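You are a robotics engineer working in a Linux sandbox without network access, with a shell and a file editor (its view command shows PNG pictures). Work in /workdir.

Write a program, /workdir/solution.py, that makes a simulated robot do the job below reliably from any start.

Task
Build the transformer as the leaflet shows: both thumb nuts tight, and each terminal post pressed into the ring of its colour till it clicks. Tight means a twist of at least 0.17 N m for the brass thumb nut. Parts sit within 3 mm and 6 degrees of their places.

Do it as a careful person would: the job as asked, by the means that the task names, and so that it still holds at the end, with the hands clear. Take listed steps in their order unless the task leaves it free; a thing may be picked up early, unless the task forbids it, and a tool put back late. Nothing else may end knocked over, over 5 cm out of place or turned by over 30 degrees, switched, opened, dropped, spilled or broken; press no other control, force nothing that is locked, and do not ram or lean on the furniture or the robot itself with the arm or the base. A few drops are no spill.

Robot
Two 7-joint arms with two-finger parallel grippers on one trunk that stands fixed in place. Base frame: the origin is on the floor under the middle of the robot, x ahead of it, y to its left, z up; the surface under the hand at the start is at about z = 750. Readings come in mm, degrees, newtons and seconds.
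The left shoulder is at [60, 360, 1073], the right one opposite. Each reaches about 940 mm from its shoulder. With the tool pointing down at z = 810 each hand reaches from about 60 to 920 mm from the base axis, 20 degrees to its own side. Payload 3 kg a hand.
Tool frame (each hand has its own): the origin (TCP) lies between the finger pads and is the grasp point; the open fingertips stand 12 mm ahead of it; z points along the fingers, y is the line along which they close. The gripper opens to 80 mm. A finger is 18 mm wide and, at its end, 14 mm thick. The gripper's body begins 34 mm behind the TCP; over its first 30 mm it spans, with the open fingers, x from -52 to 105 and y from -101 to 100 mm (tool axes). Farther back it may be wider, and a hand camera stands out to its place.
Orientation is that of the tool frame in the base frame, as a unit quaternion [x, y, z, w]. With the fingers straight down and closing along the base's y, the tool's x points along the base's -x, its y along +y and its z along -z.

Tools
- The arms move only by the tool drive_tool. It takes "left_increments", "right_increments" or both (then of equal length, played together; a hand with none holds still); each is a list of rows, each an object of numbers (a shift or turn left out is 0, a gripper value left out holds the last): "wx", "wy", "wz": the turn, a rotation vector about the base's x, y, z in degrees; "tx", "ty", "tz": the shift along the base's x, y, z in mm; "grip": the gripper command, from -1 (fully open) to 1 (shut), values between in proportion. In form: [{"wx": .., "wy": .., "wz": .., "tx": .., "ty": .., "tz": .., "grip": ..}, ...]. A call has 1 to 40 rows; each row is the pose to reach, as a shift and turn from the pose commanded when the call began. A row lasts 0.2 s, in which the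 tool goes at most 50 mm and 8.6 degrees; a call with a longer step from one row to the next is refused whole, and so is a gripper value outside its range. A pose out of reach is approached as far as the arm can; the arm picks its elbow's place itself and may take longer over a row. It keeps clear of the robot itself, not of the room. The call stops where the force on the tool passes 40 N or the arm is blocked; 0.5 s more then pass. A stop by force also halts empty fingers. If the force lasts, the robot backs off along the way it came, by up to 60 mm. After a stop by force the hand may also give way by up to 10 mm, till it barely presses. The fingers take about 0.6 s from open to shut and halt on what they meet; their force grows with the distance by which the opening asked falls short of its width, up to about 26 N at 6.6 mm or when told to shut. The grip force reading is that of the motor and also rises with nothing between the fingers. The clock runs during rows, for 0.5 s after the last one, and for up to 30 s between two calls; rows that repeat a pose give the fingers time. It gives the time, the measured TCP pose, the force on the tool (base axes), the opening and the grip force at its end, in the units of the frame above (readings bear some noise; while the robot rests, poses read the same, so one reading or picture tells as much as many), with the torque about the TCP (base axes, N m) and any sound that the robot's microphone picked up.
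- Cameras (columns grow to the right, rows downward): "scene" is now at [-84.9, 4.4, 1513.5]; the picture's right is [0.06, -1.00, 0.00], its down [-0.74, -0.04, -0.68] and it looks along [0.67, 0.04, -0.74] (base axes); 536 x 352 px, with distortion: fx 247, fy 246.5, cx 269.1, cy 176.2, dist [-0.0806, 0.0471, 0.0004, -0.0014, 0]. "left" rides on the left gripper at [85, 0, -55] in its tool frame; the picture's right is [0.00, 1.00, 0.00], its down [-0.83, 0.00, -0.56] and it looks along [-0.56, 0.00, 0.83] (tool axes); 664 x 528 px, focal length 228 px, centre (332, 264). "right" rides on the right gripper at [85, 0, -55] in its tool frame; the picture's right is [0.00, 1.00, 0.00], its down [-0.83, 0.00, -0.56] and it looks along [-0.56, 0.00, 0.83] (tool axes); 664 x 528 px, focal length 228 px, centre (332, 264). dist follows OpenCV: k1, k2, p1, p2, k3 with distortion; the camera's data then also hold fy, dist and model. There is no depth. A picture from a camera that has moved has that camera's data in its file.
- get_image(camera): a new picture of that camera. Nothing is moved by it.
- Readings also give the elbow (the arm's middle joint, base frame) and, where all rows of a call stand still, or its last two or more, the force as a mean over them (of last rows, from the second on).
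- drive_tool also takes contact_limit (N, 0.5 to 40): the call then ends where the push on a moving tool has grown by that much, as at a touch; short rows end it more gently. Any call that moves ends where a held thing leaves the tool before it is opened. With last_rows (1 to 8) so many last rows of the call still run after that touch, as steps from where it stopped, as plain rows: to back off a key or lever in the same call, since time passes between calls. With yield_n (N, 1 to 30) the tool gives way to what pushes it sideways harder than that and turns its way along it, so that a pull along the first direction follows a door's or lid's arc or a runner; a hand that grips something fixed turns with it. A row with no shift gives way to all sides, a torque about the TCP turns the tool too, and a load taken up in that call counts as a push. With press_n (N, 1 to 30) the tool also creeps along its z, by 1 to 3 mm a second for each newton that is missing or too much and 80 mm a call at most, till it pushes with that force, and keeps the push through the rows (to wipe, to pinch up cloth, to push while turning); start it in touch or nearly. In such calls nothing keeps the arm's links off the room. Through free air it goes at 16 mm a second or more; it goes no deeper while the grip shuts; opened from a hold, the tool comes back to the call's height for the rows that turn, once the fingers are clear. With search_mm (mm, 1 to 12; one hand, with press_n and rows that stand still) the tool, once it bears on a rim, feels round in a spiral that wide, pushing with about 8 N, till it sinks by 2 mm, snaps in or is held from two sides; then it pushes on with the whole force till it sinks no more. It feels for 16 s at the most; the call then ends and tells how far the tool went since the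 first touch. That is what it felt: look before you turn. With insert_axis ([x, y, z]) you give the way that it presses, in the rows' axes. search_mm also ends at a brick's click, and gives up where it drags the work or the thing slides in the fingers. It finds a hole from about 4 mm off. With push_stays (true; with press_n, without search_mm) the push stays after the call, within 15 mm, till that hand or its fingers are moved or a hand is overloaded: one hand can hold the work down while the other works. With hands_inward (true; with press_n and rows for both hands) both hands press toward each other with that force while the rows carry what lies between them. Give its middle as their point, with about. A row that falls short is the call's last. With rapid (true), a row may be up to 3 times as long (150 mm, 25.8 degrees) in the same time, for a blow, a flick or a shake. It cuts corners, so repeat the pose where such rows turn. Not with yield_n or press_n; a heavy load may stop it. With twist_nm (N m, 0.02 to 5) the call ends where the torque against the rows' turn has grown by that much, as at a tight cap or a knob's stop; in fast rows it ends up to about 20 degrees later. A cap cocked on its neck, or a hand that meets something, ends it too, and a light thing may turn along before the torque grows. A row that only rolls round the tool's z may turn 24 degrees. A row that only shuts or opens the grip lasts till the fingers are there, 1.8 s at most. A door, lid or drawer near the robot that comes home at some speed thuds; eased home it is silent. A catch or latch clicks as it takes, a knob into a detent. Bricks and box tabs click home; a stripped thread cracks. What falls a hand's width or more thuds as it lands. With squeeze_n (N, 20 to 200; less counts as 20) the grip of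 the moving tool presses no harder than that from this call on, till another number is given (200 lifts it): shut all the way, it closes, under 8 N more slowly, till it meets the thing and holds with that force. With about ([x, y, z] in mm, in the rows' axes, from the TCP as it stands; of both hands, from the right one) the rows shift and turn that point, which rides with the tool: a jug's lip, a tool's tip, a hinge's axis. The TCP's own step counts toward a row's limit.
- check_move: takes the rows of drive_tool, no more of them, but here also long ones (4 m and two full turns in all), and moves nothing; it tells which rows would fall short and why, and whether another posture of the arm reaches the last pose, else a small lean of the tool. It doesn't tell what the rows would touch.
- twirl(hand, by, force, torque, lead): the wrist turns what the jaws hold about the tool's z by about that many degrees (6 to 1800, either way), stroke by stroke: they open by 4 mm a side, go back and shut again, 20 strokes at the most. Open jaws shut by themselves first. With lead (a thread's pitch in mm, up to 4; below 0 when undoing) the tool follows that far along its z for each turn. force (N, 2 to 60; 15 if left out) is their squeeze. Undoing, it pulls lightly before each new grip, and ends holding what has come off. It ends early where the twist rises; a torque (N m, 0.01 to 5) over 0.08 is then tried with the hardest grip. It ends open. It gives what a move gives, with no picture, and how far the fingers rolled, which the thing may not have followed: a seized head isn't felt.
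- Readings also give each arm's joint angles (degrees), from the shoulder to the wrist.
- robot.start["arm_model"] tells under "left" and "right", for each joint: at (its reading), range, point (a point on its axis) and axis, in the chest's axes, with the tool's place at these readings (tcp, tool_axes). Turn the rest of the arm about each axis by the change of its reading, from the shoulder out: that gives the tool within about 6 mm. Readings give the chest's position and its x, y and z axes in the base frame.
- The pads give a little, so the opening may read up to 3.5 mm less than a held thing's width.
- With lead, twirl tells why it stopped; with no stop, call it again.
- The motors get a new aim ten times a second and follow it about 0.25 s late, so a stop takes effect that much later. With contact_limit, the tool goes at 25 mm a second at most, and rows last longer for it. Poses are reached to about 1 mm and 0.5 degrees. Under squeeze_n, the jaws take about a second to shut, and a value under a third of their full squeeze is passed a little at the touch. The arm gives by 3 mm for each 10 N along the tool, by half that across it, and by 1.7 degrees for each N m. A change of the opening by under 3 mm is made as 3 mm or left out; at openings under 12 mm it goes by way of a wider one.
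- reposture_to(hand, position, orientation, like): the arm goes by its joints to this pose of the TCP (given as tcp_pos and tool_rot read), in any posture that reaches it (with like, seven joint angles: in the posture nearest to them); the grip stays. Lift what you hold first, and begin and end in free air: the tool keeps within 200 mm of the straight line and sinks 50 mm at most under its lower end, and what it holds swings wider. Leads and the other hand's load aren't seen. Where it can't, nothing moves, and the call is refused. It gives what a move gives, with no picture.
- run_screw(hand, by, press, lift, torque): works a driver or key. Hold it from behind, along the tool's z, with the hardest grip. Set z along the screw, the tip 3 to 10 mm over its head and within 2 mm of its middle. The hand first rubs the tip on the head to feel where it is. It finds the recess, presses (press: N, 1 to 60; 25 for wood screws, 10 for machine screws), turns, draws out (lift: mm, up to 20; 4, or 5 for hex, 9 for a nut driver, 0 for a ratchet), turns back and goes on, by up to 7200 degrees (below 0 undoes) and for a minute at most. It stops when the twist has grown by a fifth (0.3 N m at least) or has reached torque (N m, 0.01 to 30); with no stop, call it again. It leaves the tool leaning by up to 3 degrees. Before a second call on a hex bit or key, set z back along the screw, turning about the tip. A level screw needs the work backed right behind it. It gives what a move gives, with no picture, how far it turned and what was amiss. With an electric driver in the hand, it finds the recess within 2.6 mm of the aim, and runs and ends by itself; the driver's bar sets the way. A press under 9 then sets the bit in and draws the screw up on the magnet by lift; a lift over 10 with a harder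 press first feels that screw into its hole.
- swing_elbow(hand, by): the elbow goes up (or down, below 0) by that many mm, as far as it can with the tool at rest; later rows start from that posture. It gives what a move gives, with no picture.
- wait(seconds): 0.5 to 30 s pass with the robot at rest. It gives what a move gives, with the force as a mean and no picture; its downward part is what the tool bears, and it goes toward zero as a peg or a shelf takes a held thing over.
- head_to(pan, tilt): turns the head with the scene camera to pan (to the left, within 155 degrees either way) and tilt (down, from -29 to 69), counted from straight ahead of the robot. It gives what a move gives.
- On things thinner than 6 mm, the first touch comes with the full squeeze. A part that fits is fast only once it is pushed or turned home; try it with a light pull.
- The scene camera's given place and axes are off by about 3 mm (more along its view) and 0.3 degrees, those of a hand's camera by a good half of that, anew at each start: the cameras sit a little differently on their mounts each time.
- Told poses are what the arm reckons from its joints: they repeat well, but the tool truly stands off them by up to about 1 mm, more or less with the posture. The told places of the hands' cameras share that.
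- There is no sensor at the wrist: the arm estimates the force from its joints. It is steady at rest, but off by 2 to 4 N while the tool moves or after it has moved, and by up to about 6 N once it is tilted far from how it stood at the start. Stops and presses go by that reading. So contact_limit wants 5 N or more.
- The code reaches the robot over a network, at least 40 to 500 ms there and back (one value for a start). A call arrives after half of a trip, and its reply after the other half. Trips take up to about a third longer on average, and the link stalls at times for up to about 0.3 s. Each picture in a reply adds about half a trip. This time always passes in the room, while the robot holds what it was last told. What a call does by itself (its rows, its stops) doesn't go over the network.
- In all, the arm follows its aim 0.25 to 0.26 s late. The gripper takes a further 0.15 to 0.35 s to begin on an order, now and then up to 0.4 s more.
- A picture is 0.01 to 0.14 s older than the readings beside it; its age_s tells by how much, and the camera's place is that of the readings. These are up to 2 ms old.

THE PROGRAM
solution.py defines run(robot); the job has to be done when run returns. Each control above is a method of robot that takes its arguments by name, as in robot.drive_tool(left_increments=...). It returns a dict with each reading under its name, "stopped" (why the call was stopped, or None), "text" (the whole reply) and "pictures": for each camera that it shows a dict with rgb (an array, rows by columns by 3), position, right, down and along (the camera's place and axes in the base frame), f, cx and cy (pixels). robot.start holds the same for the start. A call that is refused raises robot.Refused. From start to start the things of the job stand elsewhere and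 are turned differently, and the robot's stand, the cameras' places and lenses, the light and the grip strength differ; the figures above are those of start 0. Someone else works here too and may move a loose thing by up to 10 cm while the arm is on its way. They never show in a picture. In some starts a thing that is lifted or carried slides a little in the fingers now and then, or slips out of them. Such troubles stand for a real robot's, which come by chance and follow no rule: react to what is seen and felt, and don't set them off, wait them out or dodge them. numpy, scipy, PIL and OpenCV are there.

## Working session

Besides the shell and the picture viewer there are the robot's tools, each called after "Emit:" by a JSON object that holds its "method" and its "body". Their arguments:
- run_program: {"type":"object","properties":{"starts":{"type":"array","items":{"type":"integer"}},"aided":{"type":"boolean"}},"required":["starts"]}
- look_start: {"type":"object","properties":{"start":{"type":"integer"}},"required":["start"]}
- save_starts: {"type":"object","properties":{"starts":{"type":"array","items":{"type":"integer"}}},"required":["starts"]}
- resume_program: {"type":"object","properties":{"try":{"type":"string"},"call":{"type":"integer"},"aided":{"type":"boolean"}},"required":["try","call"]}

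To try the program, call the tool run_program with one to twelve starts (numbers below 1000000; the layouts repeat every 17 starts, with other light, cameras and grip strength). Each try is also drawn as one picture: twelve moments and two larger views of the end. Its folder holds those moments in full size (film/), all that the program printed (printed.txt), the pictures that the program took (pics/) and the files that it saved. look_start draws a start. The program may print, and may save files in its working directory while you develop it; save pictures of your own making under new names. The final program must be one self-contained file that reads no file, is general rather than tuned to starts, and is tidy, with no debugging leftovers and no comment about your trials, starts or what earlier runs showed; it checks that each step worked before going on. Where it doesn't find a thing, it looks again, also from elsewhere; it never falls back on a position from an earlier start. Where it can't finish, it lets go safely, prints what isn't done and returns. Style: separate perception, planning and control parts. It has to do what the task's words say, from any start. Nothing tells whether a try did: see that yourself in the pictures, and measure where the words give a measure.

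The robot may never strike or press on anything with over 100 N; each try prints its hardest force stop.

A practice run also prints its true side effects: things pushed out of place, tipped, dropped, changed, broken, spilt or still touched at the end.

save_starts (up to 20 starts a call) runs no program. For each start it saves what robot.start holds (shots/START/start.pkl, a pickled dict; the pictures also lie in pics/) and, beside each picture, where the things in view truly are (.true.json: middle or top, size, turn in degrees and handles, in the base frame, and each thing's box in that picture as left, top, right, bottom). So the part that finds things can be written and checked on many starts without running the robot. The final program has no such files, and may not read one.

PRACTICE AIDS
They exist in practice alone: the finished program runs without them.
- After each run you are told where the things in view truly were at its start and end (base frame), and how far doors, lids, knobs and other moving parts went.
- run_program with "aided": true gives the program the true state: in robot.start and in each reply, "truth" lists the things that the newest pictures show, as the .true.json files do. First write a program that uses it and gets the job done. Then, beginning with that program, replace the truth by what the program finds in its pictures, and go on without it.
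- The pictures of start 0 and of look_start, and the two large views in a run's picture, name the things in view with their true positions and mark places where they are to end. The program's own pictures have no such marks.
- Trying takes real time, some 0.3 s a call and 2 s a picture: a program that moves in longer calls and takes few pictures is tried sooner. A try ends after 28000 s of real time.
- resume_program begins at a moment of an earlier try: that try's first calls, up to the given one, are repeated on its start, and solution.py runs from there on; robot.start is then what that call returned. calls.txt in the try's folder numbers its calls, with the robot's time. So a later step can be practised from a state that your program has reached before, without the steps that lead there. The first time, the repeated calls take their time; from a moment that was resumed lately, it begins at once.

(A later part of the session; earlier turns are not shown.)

Emit:
{"method": "run_program", "body": {"starts": [0,2,5,9], "aided": true}}

```text
start 0: the program ran to its end; ended at 476 s after 259 calls; force stops 0; side effects: none; picture: runs/014_start0/film.png
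truly, at the start (base frame, mm): transformer core middle [648.0, 70.0, 820.0], turned -90.0 degrees; green spacer middle [519.0, 54.0, 755.0], turned 163.0 degrees; green spacer middle [604.0, 451.0, 755.0], turned 80.0 degrees; bare copper coil middle [440.0, 293.0, 762.0], turned -12.0 degrees; bare copper coil middle [561.0, 286.0, 762.0], turned -32.0 degrees; green spacer middle [703.0, 446.0, 755.0], turned 32.0 degrees; green spacer middle [552.0, 155.0, 755.0], turned 72.0 degrees; taped coil middle [468.0, 374.0, 760.0], turned -138.0 degrees; taped coil middle [465.0, 172.0, 760.0], turned -140.0 degrees; core yoke middle [765.0, 194.0, 758.0], turned 93.0 degrees; porcelain sleeve middle [585.0, -148.0, 757.0], turned 4.0 degrees; porcelain sleeve middle [531.0, -223.0, 757.0], turned -112.0 degrees; terminal board middle [708.0, -162.0, 766.0], turned -91.0 degrees; brass thumb nut middle [425.0, -211.0, 757.0], turned -24.0 degrees; brass thumb nut middle [782.0, -71.0, 757.0], turned -67.0 degrees; green terminal post middle [737.0, 36.0, 757.0], turned -92.0 degrees
truly, at the end (base frame, mm): transformer core middle [648.0, 70.0, 820.0], turned -90.0 degrees; green spacer middle [648.0, 105.0, 817.0], turned 90.0 degrees; green spacer middle [649.0, 35.0, 817.0], turned -90.0 degrees; bare copper coil middle [649.0, 35.0, 800.0], turned 0.0 degrees; bare copper coil middle [648.0, 105.0, 800.0], turned -180.0 degrees; green spacer middle [648.0, 105.0, 783.0], turned 0.0 degrees; green spacer middle [649.0, 35.0, 783.0], turned -180.0 degrees; taped coil middle [649.0, 36.0, 832.0], turned 90.0 degrees; taped coil middle [647.0, 105.0, 832.0], turned 90.0 degrees; core yoke middle [648.0, 69.0, 853.0], turned 90.0 degrees; porcelain sleeve middle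 [648.0, 146.0, 868.0], turned 103.0 degrees; porcelain sleeve middle [531.0, -223.0, 757.0], turned -112.0 degrees; terminal board middle [708.0, -162.0, 766.0], turned -91.0 degrees; brass thumb nut middle [425.0, -211.0, 757.0], turned -24.0 degrees; brass thumb nut middle [782.0, -71.0, 757.0], turned -67.0 degrees; green terminal post middle [737.0, 36.0, 757.0], turned -92.0 degrees
le)
    ~~~~~~~~~~~~^^^^^^^^^
  File "solution.py", line 1783, in recover
    self.find_again(trouble.thing)
    ~~~~~~~~~~~~~~~^^^^^^^^^^^^^^^
  File "solution.py", line 1736, in find_again
    raise Trouble(f"the {thing.kind.name} is not to be seen")
<run_path>.Trouble: the core is not to be seen

start 2: the program ran to its end; ended at 505 s after 284 calls; force stops 0; side effects: tf sleeve0 is still touched; picture: runs/014_start2/film.png
truly, at the start (base frame, mm): transformer core middle [645.0, 17.0, 820.0], turned -97.0 degrees; green spacer middle [523.0, 65.0, 755.0], turned -45.0 degrees; green spacer middle [464.0, 261.0, 755.0], turned -53.0 degrees; bare copper coil middle [640.0, 342.0, 762.0], turned 124.0 degrees; bare copper coil middle [882.0, 284.0, 762.0], turned 31.0 degrees; green spacer middle [671.0, 426.0, 755.0], turned 68.0 degrees; green spacer middle [704.0, 191.0, 755.0], turned -73.0 degrees; taped coil middle [532.0, 367.0, 760.0], turned 128.0 degrees; taped coil middle [529.0, 161.0, 760.0], turned 56.0 degrees; core yoke middle [752.0, 31.0, 758.0], turned -89.0 degrees; porcelain sleeve middle [604.0, 179.0, 757.0], turned 94.0 degrees; porcelain sleeve middle [465.0, -43.0, 757.0], turned -96.0 degrees; terminal board middle [728.0, -230.0, 766.0], turned -90.0 degrees; brass thumb nut middle [794.0, -350.0, 757.0], turned 99.0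 degrees; brass thumb nut middle [484.0, -237.0, 757.0], turned -104.0 degrees; green terminal post middle [743.0, -94.0, 757.0], turned -170.0 degrees
truly, at the end (base frame, mm): transformer core middle [647.0, 16.0, 820.0], turned -99.0 degrees; green spacer middle [643.0, -19.0, 783.0], turned -98.0 degrees; bare copper coil middle [653.0, 50.0, 800.0], turned -9.0 degrees; bare copper coil middle [643.0, -18.0, 800.0], turned 81.0 degrees; green spacer middle [653.0, 50.0, 783.0], turned 172.0 degrees; taped coil middle [642.0, -18.0, 832.0], turned -99.0 degrees; taped coil middle [652.0, 50.0, 832.0], turned 81.0 degrees; core yoke middle [648.0, 16.0, 853.0], turned -99.0 degrees; porcelain sleeve middle [599.0, 181.0, 792.0], turned 96.0 degrees; porcelain sleeve middle [465.0, -43.0, 757.0], turned -96.0 degrees; terminal board middle [728.0, -230.0, 766.0], turned -90.0 degrees; brass thumb nut middle [484.0, -237.0, 757.0], turned -104.0 degrees; leaflet middle [927.0, 20.0, 883.0], turned -90.0 degrees; post block middle [636.0, -241.0, 758.0], turned -81.0 degrees
pening, step=45)
    ~~~~~~~~~~~~~~~^^^^^^^^^^^^^^^^^^^^^^^^^^^^^^^^^^^^^^^^^^^^^^^^^^^^^
  File "solution.py", line 1430, in go_through
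    raise Trouble(f"the {self.name} arm fell short by {length:.0f} mm and {angle:.0f} degrees")
<run_path>.Trouble: the right arm fell short by 6 mm and 0 degrees

start 5: the program ran to its end; ended at 480 s after 257 calls; force stops 0; side effects: none; picture: runs/014_start5/film.png
truly, at the start (base frame, mm): transformer core middle [693.0, -35.0, 820.0], turned 95.0 degrees; green spacer middle [569.0, 68.0, 755.0], turned 23.0 degrees; green spacer middle [606.0, 299.0, 755.0], turned -148.0 degrees; bare copper coil middle [716.0, 115.0, 762.0], turned -95.0 degrees; bare copper coil middle [684.0, 282.0, 762.0], turned -92.0 degrees; green spacer middle [639.0, 202.0, 755.0], turned 39.0 degrees; green spacer middle [780.0, 250.0, 755.0], turned 50.0 degrees; taped coil middle [800.0, 353.0, 760.0], turned -51.0 degrees; taped coil middle [793.0, -3.0, 760.0], turned 91.0 degrees; core yoke middle [485.0, -16.0, 758.0], turned 90.0 degrees; porcelain sleeve middle [630.0, -271.0, 757.0], turned 133.0 degrees; porcelain sleeve middle [806.0, -137.0, 757.0], turned -60.0 degrees; terminal board middle [789.0, -261.0, 766.0], turned -93.0 degrees; brass thumb nut middle [753.0, -430.0, 757.0], turned -77.0 degrees; brass thumb nut middle [544.0, -295.0, 757.0], turned -115.0 degrees; green terminal post middle [607.0, -359.0, 757.0], turned 82.0 degrees
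truly, at the end (base frame, mm): transformer core middle [693.0, -35.0, 820.0], turned 95.0 degrees; green spacer middle [696.0, -70.0, 783.0], turned 95.0 degrees; green spacer middle [696.0, -70.0, 817.0], turned 95.0 degrees; bare copper coil middle [690.0, 0.0, 800.0], turned -85.0 degrees; bare copper coil middle [696.0, -70.0, 800.0], turned 5.0 degrees; green spacer middle [690.0, 0.0, 817.0], turned -85.0 degrees; green spacer middle [690.0, 0.0, 783.0], turned 95.0 degrees; taped coil middle [690.0, 0.0, 832.0], turned -175.0 degrees; taped coil middle [696.0, -70.0, 832.0], turned -85.0 degrees; core yoke middle [693.0, -35.0, 853.0], turned 95.0 degrees; porcelain sleeve middle [687.0, 41.0, 868.0], turned 160.0 degrees; porcelain sleeve middle [806.0, -138.0, 757.0], turned -46.0 degrees; terminal board middle [789.0, -261.0, 766.0], turned -93.0 degrees; brass thumb nut middle [753.0, -430.0, 757.0], turned -77.0 degrees; brass thumb nut middle [544.0, -295.0, 757.0], turned -115.0 degrees; green terminal post middle [607.0, -359.0, 757.0], turned 82.0 degrees
le)
    ~~~~~~~~~~~~^^^^^^^^^
  File "solution.py", line 1783, in recover
    self.find_again(trouble.thing)
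    ~~~~~~~~~~~~~~~^^^^^^^^^^^^^^^
  File "solution.py", line 1736, in find_again
    raise Trouble(f"the {thing.kind.name} is not to be seen")
<run_path>.Trouble: the core is not to be seen

start 9: the program ran to its end; ended at 461 s after 227 calls; force stops 1, the hardest at 40 N; side effects: tf sleeve0 is still touched; picture: runs/014_start9/film.png
truly, at the start (base frame, mm): transformer core middle [646.0, -30.0, 820.0], turned -89.0 degrees; green spacer middle [451.0, -42.0, 755.0], turned 37.0 degrees; green spacer middle [460.0, 145.0, 755.0], turned 104.0 degrees; bare copper coil middle [645.0, 175.0, 762.0], turned 80.0 degrees; bare copper coil middle [626.0, 319.0, 762.0], turned 63.0 degrees; green spacer middle [548.0, -25.0, 755.0], turned 179.0 degrees; green spacer middle [710.0, 275.0, 755.0], turned -1.0 degrees; taped coil middle [793.0, 278.0, 760.0], turned -179.0 degrees; taped coil middle [745.0, 114.0, 760.0], turned 169.0 degrees; core yoke middle [784.0, -29.0, 758.0], turned -89.0 degrees; porcelain sleeve middle [575.0, -185.0, 757.0], turned 59.0 degrees; porcelain sleeve middle [459.0, -304.0, 757.0], turned 174.0 degrees; terminal board middle [721.0, -286.0, 766.0], turned -90.0 degrees; brass thumb nut middle [845.0, -279.0, 757.0], turned -19.0 degrees; brass thumb nut middle [797.0, -206.0, 757.0], turned 44.0 degrees; green terminal post middle [550.0, -299.0, 757.0], turned 142.0 degrees
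truly, at the end (base frame, mm): transformer core middle [623.0, -30.0, 829.0], turned -88.0 degrees; green spacer middle [625.0, -64.0, 825.0], turned 2.0 degrees; green spacer middle [635.0, -65.0, 793.0], turned -178.0 degrees; bare copper coil middle [627.0, 6.0, 809.0], turned 2.0 degrees; bare copper coil middle [630.0, -64.0, 809.0], turned -88.0 degrees; green spacer middle [623.0, 4.0, 825.0], turned 92.0 degrees; green spacer middle [632.0, 5.0, 793.0], turned -89.0 degrees; taped coil middle [618.0, 4.0, 839.0], turned 92.0 degrees; taped coil middle [620.0, -66.0, 839.0], turned -178.0 degrees; core yoke middle [613.0, -31.0, 860.0], turned -88.0 degrees; porcelain sleeve middle [600.0, 44.0, 899.0], turned 166.0 degrees; porcelain sleeve middle [459.0, -304.0, 757.0], turned 174.0 degrees; terminal board middle [721.0, -286.0, 766.0], turned -90.0 degrees; brass thumb nut middle [845.0, -279.0, 757.0], turned -19.0 degrees; brass thumb nut middle [797.0, -206.0, 757.0], turned 44.0 degrees; green terminal post middle [550.0, -299.0, 757.0], turned 142.0 degrees
y", line 1427, in go_through
    raise Trouble(f"the {self.name} arm was stopped: {stopped}")
<run_path>.Trouble: the left arm was stopped: stopped in row 8 (left hand): the force on the tool passed its limit at 40 N (the readings are from after the stop); the commanded pose is now the measured one
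```

```bash
cd /workdir && ls && ls -la runs | tail -20 && wc -l src/* && cat build.sh lg
```

```text
build.sh
common.py
cp.py
dev.py
devlib.py
ed.py
lg
load.py
pics
runs
shots
solution.py
src
start0
t1.py
t10.py
t11.py
t12.py
t13.py
t2.py
t20.py
t21.py
t22.py
t23.py
t24.py
t3.py
t4.py
t5.py
t6.py
t7.py
t8.py
t9.py
tab.py
v.png
v2.png
v3.png
x1.py
x2.py
x3.py
xcommon.py
xs.py
drwxr-xr-x  4 agent agent 4096 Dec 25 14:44 008_start0
drwxr-xr-x  4 agent agent 4096 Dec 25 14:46 009_start0
drwxr-xr-x  4 agent agent 4096 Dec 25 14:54 010_start0
drwxr-xr-x  4 agent agent 4096 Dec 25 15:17 011_start1
drwxr-xr-x  4 agent agent 4096 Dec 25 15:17 011_start12
drwxr-xr-x  4 agent agent 4096 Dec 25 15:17 011_start13
drwxr-xr-x  4 agent agent 4096 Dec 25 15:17 011_start14
drwxr-xr-x  4 agent agent 4096 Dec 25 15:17 011_start15
drwxr-xr-x  4 agent agent 4096 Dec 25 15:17 011_start16
drwxr-xr-x  4 agent agent 4096 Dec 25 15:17 011_start3
drwxr-xr-x  4 agent agent 4096 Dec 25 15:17 011_start4
drwxr-xr-x  4 agent agent 4096 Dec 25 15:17 011_start6
drwxr-xr-x  4 agent agent 4096 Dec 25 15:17 011_start7
drwxr-xr-x  4 agent agent 4096 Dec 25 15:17 011_start8
drwxr-xr-x  4 agent agent 4096 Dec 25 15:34 012_start0
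drwxr-xr-x  4 agent agent 4096 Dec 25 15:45 013_start0
drwxr-xr-x  4 agent agent 4096 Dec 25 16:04 014_start0
drwxr-xr-x  4 agent agent 4096 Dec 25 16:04 014_start2
drwxr-xr-x  4 agent agent 4096 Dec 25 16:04 014_start5
drwxr-xr-x  4 agent agent 4096 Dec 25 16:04 014_start9
   15 src/0_head.py
   90 src/a_geom.py
  207 src/b_view.py
   97 src/c_shape.py
   97 src/d_kit.py
   53 src/e_fit.py
  185 src/f_find.py
  117 src/fz_world.py
  165 src/g_body.py
  312 src/h_plan.py
  138 src/m_arm.py
  210 src/n_hand.py
  138 src/o_build.py
 1824 total
#!/bin/bash
# build.sh [extra files]: concatenate sources into solution.py
cd /workdir; cat src/*.py "$@" > solution.py; python3 -c "
import re
s=open('/workdir/solution.py').read().rstrip()+'\n'; open('/workdir/solution.py','w').write(s); compile(s,'solution.py','exec')"
#!/bin/bash
# lg run : the log less plain moves
grep -v -E "^  #[0-9]+ (image|t[0-9]+ [lr] [0-9]+r +(\{'contact_limit': 14.0\} )?\[[^]]*\] F \[[^]]*\] op [0-9.]+ $)" runs/$1/log.txt | cut -c1-${2:-230}
```

```bash
cd /workdir && cat src/0_head* src/a_geom* src/b_view* src/c_shape* src/d_kit*
```

```text
"""Builds the transformer kit as its leaflet shows."""
import copy
import functools
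import itertools
import re

import cv2
import numpy as np
from numpy.linalg import norm
from scipy import ndimage
from scipy.optimize import least_squares, linear_sum_assignment
from scipy.spatial import KDTree
from scipy.spatial.transform import Rotation


# ----------------------------------------------------------------------------
# Geometry helpers. A pose is a 4 x 4 matrix; lengths are mm, angles degrees.
# ----------------------------------------------------------------------------

UP = np.array([0.0, 0.0, 1.0])


def pose(position=(0, 0, 0), rotation=None):
    out = np.eye(4)
    out[:3, 3] = position
    if rotation is not None:
        out[:3, :3] = rotation
    return out


def turn(axis, degrees):
    return Rotation.from_euler(axis, degrees, degrees=True).as_matrix()


def from_rotvec(vector):
    return Rotation.from_rotvec(vector, degrees=True).as_matrix()


def to_rotvec(rotation):
    return Rotation.from_matrix(rotation).as_rotvec(degrees=True)


def flat(x, y, z, yaw):
    """The pose of something that stands level."""
    return pose((x, y, z), turn("z", yaw))


def inverse(frame):
    return pose(-frame[:3, :3].T @ frame[:3, 3], frame[:3, :3].T)


def apply(frame, points):
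    return np.asarray(points, float) @ frame[:3, :3].T + frame[:3, 3]


def shifted(frame, shift):
    return pose(frame[:3, 3] + shift, frame[:3, :3])


def raised(frame, height):
    return shifted(frame, (0, 0, height))


def nudged(frame, step):
    """The frame after a shift step[:3] and a turn step[3:] in its own axes."""
    return frame @ pose(step[:3], from_rotvec(step[3:]))


def distance(a, b):
    """How far apart two poses are, in mm and in degrees."""
    return norm(a[:3, 3] - b[:3, 3]), norm(to_rotvec(a[:3, :3] @ b[:3, :3].T))


def heading(vector):
    return float(np.degrees(np.arctan2(vector[1], vector[0])))


def direction(degrees):
    return np.array([np.cos(np.radians(degrees)), np.sin(np.radians(degrees)), 0.0])


def wrap(degrees, period=360.0):
    return (degrees + period / 2) % period - period / 2


def angle_between(a, b):
    return float(np.degrees(np.arccos(np.clip(np.dot(a, b) / norm(a) / norm(b), -1, 1))))


def box_corners(xs, ys, zs):
    return np.array(list(itertools.product(xs, ys, zs)), float)


def level_grid(xs, ys, z):
    """Points of a level plane: x by column, y by row."""
    x, y = np.meshgrid(xs, ys)
    return np.dstack([x, y, np.full(x.shape, z)])


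def hand_down(yaw, lean=0.0, roll=0.0):
    """Tool axes, fingers down, with the camera on the side of the heading yaw. A lean
    above 0 tips the hand over toward its camera; a roll tips it along its jaws."""
    return turn("z", yaw) @ turn("x", roll) @ turn("y", lean) @ turn("x", 180.0)


# ----------------------------------------------------------------------------
# Perception: pictures, and the fitting of outlines to them
# ----------------------------------------------------------------------------

TABLE = 750.0
CAMERA_PITCH = np.arctan2(85.0, 125.0)
CAMERA_MOUNT = pose((85, 0, -55), np.array([
    [0, 1, 0],
    [-np.cos(CAMERA_PITCH), 0, -np.sin(CAMERA_PITCH)],
    [-np.sin(CAMERA_PITCH), 0, np.cos(CAMERA_PITCH)]]).T)

# Log red/green, log blue/green and log brightness, each less that of the bench's wood.
TINTS = {
    "wood": (0, 0, -0.05), "pale": (-0.04, -0.06, 0.3), "brown": (0.15, 0.07, -0.4), "slate": (-0.3, 0.37, -0.25),
    "moss": (-0.5, 0.12, -0.15), "copper": (0.27, -0.2, 0.05), "brass": (0.03, -0.46, 0), "steel": (-0.17, 0.26, -0.05),
    "white": (-0.19, 0.24, 0.65), "black": (-0.12, 0.2, -0.7), "red": (0.7, 0.13, -0.2), "yellow": (0, -0.85, 0.1),
    "green": (-0.75, -0.2, -0.2), "blue": (-0.45, 0.75, -0.05)}
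TINT_WEIGHTS = np.array([1, 1, 0.3], np.float32)


class View:
    """A hand camera's picture, with the tool pose that it was taken from."""

    def __init__(self, picture, opening, mount=CAMERA_MOUNT, wood=None):
        axes = np.array([picture[k] for k in ("right", "down", "along")], float).T
        told = pose(picture["position"], Rotation.from_matrix(axes).as_matrix())
        self.tool = told @ inverse(CAMERA_MOUNT)
        self.camera = self.tool @ mount
        self.opening = opening
        self.focal = picture["f"]
        self.centre = np.array([picture["cx"], picture["cy"]]) - 0.5
        self.rgb = np.asarray(picture["rgb"], np.float32)
        self.smooth = cv2.GaussianBlur(self.rgb, (0, 0), 0.7)
        self.free = self._free_of_gripper()
        logs = np.log(self.smooth + 4)
        tint = np.dstack([logs[..., 0] - logs[..., 1], logs[..., 2] - logs[..., 1], logs.mean(axis=2)])
        self.wood = self._tint_of_wood(tint, wood)
        known = np.array(list(TINTS.values()), np.float32) * TINT_WEIGHTS
        self.labels = np.argmax(((tint - self.wood) * TINT_WEIGHTS) @ known.T - np.sum(known ** 2, axis=1) / 2, axis=2)

    @property
    def eye(self):
        return self.camera[:3, 3]

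    def project(self, points):
        local = (np.asarray(points, float) - self.eye) @ self.camera[:3, :3]
        return self.focal * local[..., :2] / np.maximum(local[..., 2:], 1e-3) + self.centre

    def on_level(self, pixels, height):
        """Where the rays through these pixels meet a level plane."""
        plane = (np.asarray(pixels, float) - self.centre) / self.focal
        rays = np.concatenate([plane, np.ones_like(plane[..., :1])], -1) @ self.camera[:3, :3].T
        return self.eye + rays * ((height - self.eye[2]) / np.minimum(rays[..., 2:], -1e-3))

    def sample(self, pixels, image=None):
        pixels = np.asarray(pixels, np.float32)
        grid = pixels.reshape(-1, pixels.shape[-2], 2)
        image = self.smooth if image is None else image
        values = cv2.remap(image, grid[..., 0], grid[..., 1], cv2.INTER_LINEAR)
        return values.reshape(pixels.shape[:-1] + image.shape[2:])

    def shows(self, pixels):
        """Which of these pixels lie in the picture and are not hidden by the hand."""
        return self.sample(pixels, self.free) > 0.99

    def rectified(self, image, grid):
        """An image of this view as it lies on a level grid."""
        steps = np.c_[grid[0, 1] - grid[0, 0], grid[1, 0] - grid[0, 0], grid[0, 0] - self.eye]
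        lens = np.array([[self.focal, 0, self.centre[0]], [0, self.focal, self.centre[1]], [0, 0, 1]])
        return cv2.warpPerspective(image, lens @ self.camera[:3, :3].T @ steps, grid.shape[1::-1],
                                   flags=cv2.INTER_LINEAR | cv2.WARP_INVERSE_MAP)

    def nearness(self):
        """An image of 100 mm over the distance of the bench, 0 where the view runs flat."""
        rows, columns = np.indices(self.free.shape)
        ranges = norm(self.on_level(np.dstack([columns, rows]), TABLE) - self.eye, axis=2)
        return np.where(ranges < 3.5 * (self.eye[2] - TABLE), 100 / ranges, 0).astype(np.float32)

    def coloured(self, colours):
        """An image that is 1 where the picture has one of these colours, else 0."""
        return np.array([name in colours for name in TINTS], np.float32)[self.labels]

    def _tint_of_wood(self, tint, expected):
        if expected is None:
            pixels = self.project(level_grid(np.arange(400.0, 800, 5), np.arange(-400.0, 350, 5), TABLE))
            return np.median(self.sample(pixels, tint)[self.shows(pixels)], axis=0)
        some = tint[::4, ::4].reshape(-1, 3)
        alike = some[norm((some - expected) * (1, 1, 0.1), axis=1) < 0.07]
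        return np.median(alike, axis=0) if len(alike) > 2000 else expected

    def _free_of_gripper(self):
        free = np.zeros(self.rgb.shape[:2], np.float32)
        free[3:-3, 3:-3] = 1
        half = self.opening / 2
        solids = [box_corners((-20, 20), (-105, 105), (-50, -33))]
        for side in (-1, 1):
            pad = box_corners((-9.5, 9.5), (side * (half - 0.5), side * (half + 15)), (-6.5, 12.5))
            root = box_corners((-11, 11), (side * (half + 11), side * (half + 28)), (-36, -24))
            solids += [pad, np.vstack([pad[(pad[:, 2] < 0) & (abs(pad[:, 1]) > half + 1)]
                                       - (0, side * 6, 0), pad[abs(pad[:, 1]) > half + 1], root])]
        for corners in solids:
            fill_hull(free, self.project(apply(self.tool, corners)), 0)
        return free


def fill_hull(image, pixels, value):
    hull = cv2.convexHull(np.round(8 * np.clip(pixels, -4000, 4000)).astype(np.int32))
    cv2.fillConvexPoly(image, hull, value, shift=3)


class Edges:
    """Points on the edges of a thing, with the direction of the edge at each."""

    def __init__(self, points, tangents):
        self.points = np.asarray(points, float).reshape(-1, 3)
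        self.tangents = np.asarray(tangents, float).reshape(-1, 3)

    def __add__(self, other):
        return Edges(np.vstack([self.points, other.points]), np.vstack([self.tangents, other.tangents]))

    def __getitem__(self, chosen):
        return Edges(self.points[chosen], self.tangents[chosen])

    def __len__(self):
        return len(self.points)

    def moved(self, frame):
        return Edges(apply(frame, self.points), self.tangents @ frame[:3, :3].T)


NO_EDGES = Edges([], [])


def line(start, end, count=None):
    start, end = np.array(start, float), np.array(end, float)
    count = count or max(2, int(norm(end - start) / 1.5))
    share = (np.arange(count)[:, None] + 0.5) / count
    return Edges(start + share * (end - start), np.tile((end - start) / norm(end - start), (count, 1)))


def circle(x, y, z, radius, count=24):
    angle = (np.arange(count) + 0.5) * 2 * np.pi / count
    cos, sin, zero = np.cos(angle), np.sin(angle), 0 * angle
    return Edges(np.c_[x + radius * cos, y + radius * sin, zero + z], np.c_[-sin, cos, zero])


def rectangle(half_x, half_y, z, corner=1.5, x=0.0, spacing=1.5):
    """A level rectangle, less its corners."""
    a, b = half_x - corner, half_y - corner
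    na, nb = max(2, int(2 * a / spacing)), max(2, int(2 * b / spacing))
    return (line((x - a, -half_y, z), (x + a, -half_y, z), na) + line((x + half_x, -b, z), (x + half_x, b, z), nb)
            + line((x + a, half_y, z), (x - a, half_y, z), na) + line((x - half_x, b, z), (x - half_x, -b, z), nb))


def image_normals(view, edges):
    pixels = view.project(edges.points)
    along = view.project(edges.points + 0.2 * edges.tangents) - pixels
    along /= np.maximum(norm(along, axis=1, keepdims=True), 1e-9)
    return pixels, np.c_[along[:, 1], -along[:, 0]]


def find_edges(view, edges, reach):
    """For each edge point, the nearest sharp change of colour across the edge: its
    pixel, the direction across, and how much it is to be trusted (0 to 1)."""
    pixels, normals = image_normals(view, edges)
    offsets = np.arange(-reach - 1.5, reach + 1.51, 0.5)
    profile = view.sample(pixels[:, None] + offsets[:, None] * normals[:, None])
    change = norm(profile[:, 2:] - profile[:, :-2], axis=2)
    offsets, inner = offsets[2:-2], change[:, 1:-1]
    peaks = (inner >= change[:, :-2]) & (inner >= change[:, 2:])
    best = np.argmax(peaks * np.sqrt(inner) * np.exp(-0.5 * (offsets / reach) ** 2), axis=1)
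    rows = np.arange(len(best))
    before, at, after = (change[rows, best + k] for k in range(3))
    fine = 0.25 * (before - after) / np.minimum(before - 2 * at + after, -1e-6)
    found = pixels + (offsets[best] + np.clip(fine, -0.25, 0.25))[:, None] * normals
    level = np.maximum(profile.mean(axis=(1, 2)), 30.0)
    return found, normals, peaks[rows, best] * np.clip((at / level - 0.03) / 0.10, 0, 1)


def fit_edges(predict, count, prior, reaches=(4, 3, 2, 1.5, 1.5)):
    """Adjust `count` numbers, starting at 0, till the predicted edges lie on the pictured
    ones. predict(numbers) gives a list of (view, edges), always of the same points;
    prior is how far each number is expected to be off. Returns the numbers and the
    share of the points that found their edge."""
    numbers, support = np.zeros(count), 0.0
    stiffness = np.diag(1.0 / np.broadcast_to(prior, count) ** 2)
    for reach in reaches:
        found = [find_edges(view, edges, reach) for view, edges in predict(numbers)]
        targets, normals, trust = (np.concatenate(part) for part in zip(*found))

        def misses(values):
            pixels = np.vstack([view.project(edges.points) for view, edges in predict(values)])
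            return np.sum((pixels - targets) * normals, axis=1)

        miss = misses(numbers)
        slope = np.stack([(misses(numbers + 0.01 * unit) - miss) / 0.01 for unit in np.eye(count)], 1)
        step = np.zeros(count)
        for scale in (reach, reach / 2, reach / 3, reach / 3):
            weight = trust / (1 + ((miss + slope @ step) / scale) ** 2) ** 2
            step = -np.linalg.solve(slope.T @ (slope * weight[:, None]) + stiffness,
                                    slope.T @ (weight * miss) + stiffness @ numbers)
        numbers = numbers + step
        support = float(np.mean((trust > 0.25) & (abs(miss + slope @ step) < 0.8)))
    return numbers, support


class Prism:
    """A convex polygon (anticlockwise) drawn out along z; its rims may be bevelled."""

    def __init__(self, polygon, bottom, top, rims=("top", "bottom"), sides=True, spacing=1.5, bevel=0.0):
        self.polygon, self.bottom, self.top = np.array(polygon, float), bottom, top
        self.sides, self.spacing = sides, spacing
        following = np.roll(self.polygon, -1, axis=0)
        along = (following - self.polygon) / norm(following - self.polygon, axis=1, keepdims=True)
        self.outward = np.c_[along[:, 1], -along[:, 0], 0 * along[:, 0]]
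        self.walls = np.sum(self.outward[:, :2] * self.polygon, axis=1)
        self.normals, self.offsets = np.vstack([self.outward, UP, -UP]), np.r_[self.walls, top, -bottom]
        self.corners = np.vstack([np.c_[self.polygon, np.full(len(along), z)] for z in (bottom, top)])
        self.rims = NO_EDGES
        for rim in rims:
            sign, z = (1, top - bevel) if rim == "top" else (-1, bottom + bevel)
            for a, b, outward in zip(self.polygon, following, self.outward):
                side = line((*a, z), (*b, z), max(1, round(norm(b - a) / spacing)))
                self.rims += side.moved(pose(-bevel * outward))
            if bevel:
                self.normals = np.vstack([self.normals, (self.outward + sign * UP) / np.sqrt(2)])
                self.offsets = np.r_[self.offsets, (self.walls - bevel + sign * z) / np.sqrt(2)]

    def edges(self, eye):
        """The rims, and the two sides as they are seen from the eye."""
        edges = self.rims
        if self.sides:
            facing = self.outward @ eye > self.walls
            for corner in self.polygon[facing != np.roll(facing, 1)]:
                edges += line((*corner, self.bottom + 1), (*corner, self.top - 1),
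                              max(2, int((self.top - self.bottom) / self.spacing)))
        return edges

    def surface(self):
        """Points a few mm apart on the sides and on both ends."""
        closed = np.vstack([self.polygon, self.polygon[:1]])
        walked = np.r_[0, np.cumsum(norm(np.diff(closed, axis=0), axis=1))]
        stops = np.linspace(0, walked[-1], max(6, int(walked[-1] / 4)), endpoint=False)
        outline = np.c_[np.interp(stops, walked, closed[:, 0]), np.interp(stops, walked, closed[:, 1])]
        heights = np.linspace(self.bottom, self.top, 2 + int((self.top - self.bottom) / 9))
        inner = (outline[::2] + outline.mean(axis=0)) / 2
        return np.vstack([np.c_[ring, np.full(len(ring), z)]
                          for ring, levels in ((outline, heights), (inner, (self.bottom, self.top))) for z in levels])

    def hides(self, points, eye, margin=-0.25):
        room = self.offsets + margin - points @ self.normals.T
        rate = (eye - points) @ self.normals.T
        share = room / np.where(abs(rate) < 1e-9, 1e-9, rate)
        enters = np.max(np.where(rate < 0, share, 0), axis=1)
        leaves = np.min(np.where(rate >= 0, share, 1), axis=1)
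        return np.maximum(enters, 0) < leaves


def round_section(radius, x=0.0, count=32):
    angle = (np.arange(count) + 0.5) * 2 * np.pi / count
    return np.c_[x + radius * np.cos(angle), radius * np.sin(angle)]


def box_section(half_x, half_y, corner=0.0, x=0.0):
    arc = np.linspace(0, np.pi / 2, 5) if corner else np.zeros(1)
    quarters = [np.c_[x + sx * (half_x - corner) + corner * np.cos(arc + k * np.pi / 2),
                      sy * (half_y - corner) + corner * np.sin(arc + k * np.pi / 2)]
                for k, (sx, sy) in enumerate(((1, 1), (-1, 1), (-1, -1), (1, -1)))]
    return np.vstack(quarters)


class Shape:
    """A thing as prisms, with further edges such as the rims of its holes."""

    def __init__(self, prisms, marks=NO_EDGES):
        self.prisms, self.marks = prisms, marks
        self.corners = np.vstack([prism.corners for prism in prisms])
        self.middle = (prisms[0].corners.min(axis=0) + prisms[0].corners.max(axis=0)) / 2
        self.radius = norm(self.corners - self.middle, axis=1).max()
        self.surface = np.vstack([prism.surface() for prism in prisms])

    def hides(self, frame, points, eye, margin=-0.25):
        back = inverse(frame)
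        points, eye = apply(back, points), apply(back, eye)
        return np.any([prism.hides(points, eye, margin) for prism in self.prisms], axis=0)

    def draw(self, image, frame, view, origin=0):
        """Set the shape's silhouette to 1, in an image that begins at the pixel `origin`."""
        for prism in self.prisms:
            fill_hull(image, view.project(apply(frame, prism.corners)) - origin, 1)

    def visible(self, frame, view, others=()):
        """The edges, in the thing's own axes, that the view shows; others are
        (shape, frame) of things that may stand in the way."""
        eye = apply(inverse(frame), view.eye)
        edges = sum((prism.edges(eye) for prism in self.prisms), self.marks)
        points = apply(frame, edges.points)
        shown = ~self.hides(frame, points, view.eye) & view.shows(view.project(points))
        for shape, where in others:
            shown &= ~shape.hides(where, points, view.eye, 0.3)
        return edges[shown]


# ----------------------------------------------------------------------------
# The kit. A part's origin lies in the middle of the face that it sits on, its
# x runs along its length and its z points up when it is in its place.
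# ----------------------------------------------------------------------------

LIMB_X, LIMB_HALF, LIMB_SHOULDER, LIMB_TOP = 35.0, 10.8, 92.2, 95.0
ROD_X, ROD_TOP = 76.0, 141.0
BOARD_THICKNESS, BLOCK_HEIGHT = 8.0, 12.0
POST_HEIGHT, PIN_LENGTH, POST_RADIUS = 20.0, 10.0, 7.3
SOCKET_X = (-44.0, -22.0, 0.0, 22.0, 44.0)
POST_COLOURS = ("black", "red", "yellow", "green", "blue")
AS_BUILT, ON_SIDE, ON_END, OVERTURNED = np.eye(3), turn("x", 90), turn("y", 90), turn("x", 180)


class Rest:
    """A way in which a shape lies on the bench; it looks the same after a turn by `period`."""

    def __init__(self, shape, rotation, period, lift=0.0):
        shift = -rotation @ shape.middle
        shift[2] = lift - (shape.corners @ rotation.T)[:, 2].min()
        self.pose, self.period, self.lift = pose(shift, rotation), period, lift
        self.upright, self.level = rotation is AS_BUILT, abs(rotation[2, 2]) > 0.5
        self.top = apply(self.pose, shape.prisms[0].corners)[:, 2].max()


class Kind:
    """A kind of thing: its shape, its colours, and the ways in which it may lie, the usual
    one first. The accent, (colours, corners), is a patch that tells its two ends apart."""

    def __init__(self, name, shape, colours, rests, accent=None):
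        self.name, self.shape, self.colours, self.accent = name, shape, colours, accent
        self.rests = [Rest(shape, *rest) for rest in rests]


def holes(xs, z, radius, count=16):
    return sum((circle(x, 0, z, radius, count) for x in xs), NO_EDGES)


def ring_kind(name, height, colours):
    shape = Shape([Prism(box_section(25, 25, 9), 0, height, spacing=2)],
                  rectangle(11.35, 11.35, height, corner=1) + rectangle(11.35, 11.35, 0, corner=1))
    return Kind(name, shape, colours, [(AS_BUILT, 90), (ON_SIDE, 180)])


def post_kind(colour):
    shape = Shape([Prism(round_section(POST_RADIUS, count=24), 0, POST_HEIGHT, spacing=1.2, bevel=0.25),
                   Prism(round_section(2.8, count=12), -PIN_LENGTH, 0, rims=("bottom",), spacing=1.0, bevel=0.25)])
    colours = {"black": ("black", "steel"), "yellow": ("yellow", "brass")}.get(colour, (colour,))
    return Kind(colour + " post", shape, colours, [(ON_END, 360), (OVERTURNED, 1)], (("brass", "yellow"), shape.prisms[1].corners))


CORE = Kind("core", Shape(
    [Prism(box_section(94.4, 44.5, 2), 0, 6.4, rims=("top",), sides=False, spacing=3),
     Prism(box_section(68, 20), 6, 28, rims=(), sides=False)]
    + [Prism(box_section(LIMB_HALF, LIMB_HALF, 0, x), 30, LIMB_SHOULDER, rims=("top",), spacing=2) for x in (-LIMB_X, LIMB_X)]
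    + [Prism(round_section(2.8, x, 24), 30, ROD_TOP - 2, rims=(), spacing=2) for x in (-ROD_X, ROD_X)]),
    ("slate", "steel", "black"), [(AS_BUILT, 180)])
SPACER = ring_kind("spacer", 10, ("moss",))
COPPER_COIL = ring_kind("copper coil", 24, ("copper",))
TAPED_COIL = ring_kind("taped coil", 20, ("yellow", "brass"))
YOKE = Kind("yoke", Shape([Prism(box_section(86, 11), 0, 16, rims=("top",), spacing=3, bevel=0.6)], holes((-ROD_X, ROD_X), 16, 3.3)),
            ("steel", "black", "white"), [(AS_BUILT, 180)])
SLEEVE = Kind("sleeve", Shape([Prism(round_section(9.85), 0, 14, bevel=0.2)]),
              ("white", "steel"), [(AS_BUILT, 1), (ON_SIDE, 180)])
BOARD = Kind("board", Shape([Prism(box_section(89, 24, 4), 0, BOARD_THICKNESS, rims=("top",), sides=False, spacing=3, bevel=0.3)],
                            holes((-ROD_X, ROD_X) + SOCKET_X, BOARD_THICKNESS, 3.2) + holes(SOCKET_X, BOARD_THICKNESS, 10.4, 24)),
             ("brown",) + POST_COLOURS, [(AS_BUILT, 360, BLOCK_HEIGHT), (AS_BUILT, 360)],
             (("white", "steel"), box_corners((-30, 52), (-20, -13), [BOARD_THICKNESS])))
NUT = Kind("nut", Shape([Prism(round_section(12.3), 4.3, 14, bevel=0.3),
                         Prism(round_section(7.7), 0, 4.3, rims=("bottom",), sides=False, bevel=0.3)],
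                        circle(0, 0, 14, 3.3) + circle(0, 0, 0, 3.3)),
           ("brass", "yellow"), [(AS_BUILT, 1), (OVERTURNED, 1), (ON_SIDE, 360)])
POSTS = {colour: post_kind(colour) for colour in POST_COLOURS}
RACK = Kind("rack", Shape([Prism(box_section(100, 18, 3), 0, 14, rims=("top",), sides=False, spacing=3)],
                          holes((-80, -40, 0, 40, 80), 14, 3.5)), ("pale",), [(AS_BUILT, 180)])
BLOCK = Kind("block", Shape([Prism(box_section(60, 12), 0, BLOCK_HEIGHT)]), ("pale",), [(AS_BUILT, 180)])
KIT = [CORE, BOARD, YOKE, RACK] + [TAPED_COIL, COPPER_COIL] * 2 + [SPACER] * 4 + [SLEEVE, NUT] * 2 + list(POSTS.values())


class Thing:
    """One thing on the bench. Its frame is None while its place is not known."""

    def __init__(self, kind, frame=None, rest=None, quality=0.0):
        self.kind, self.frame, self.rest, self.quality = kind, frame, rest, quality
        self.seat = None

    @property
    def base(self):
        """The level pose on the bench under its middle."""
        return self.frame @ inverse(self.rest.pose)

    @property
    def middle(self):
        return apply(self.frame, self.kind.shape.middle)

    def at(self, base):
        return Thing(self.kind, base @ self.rest.pose, self.rest)
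```

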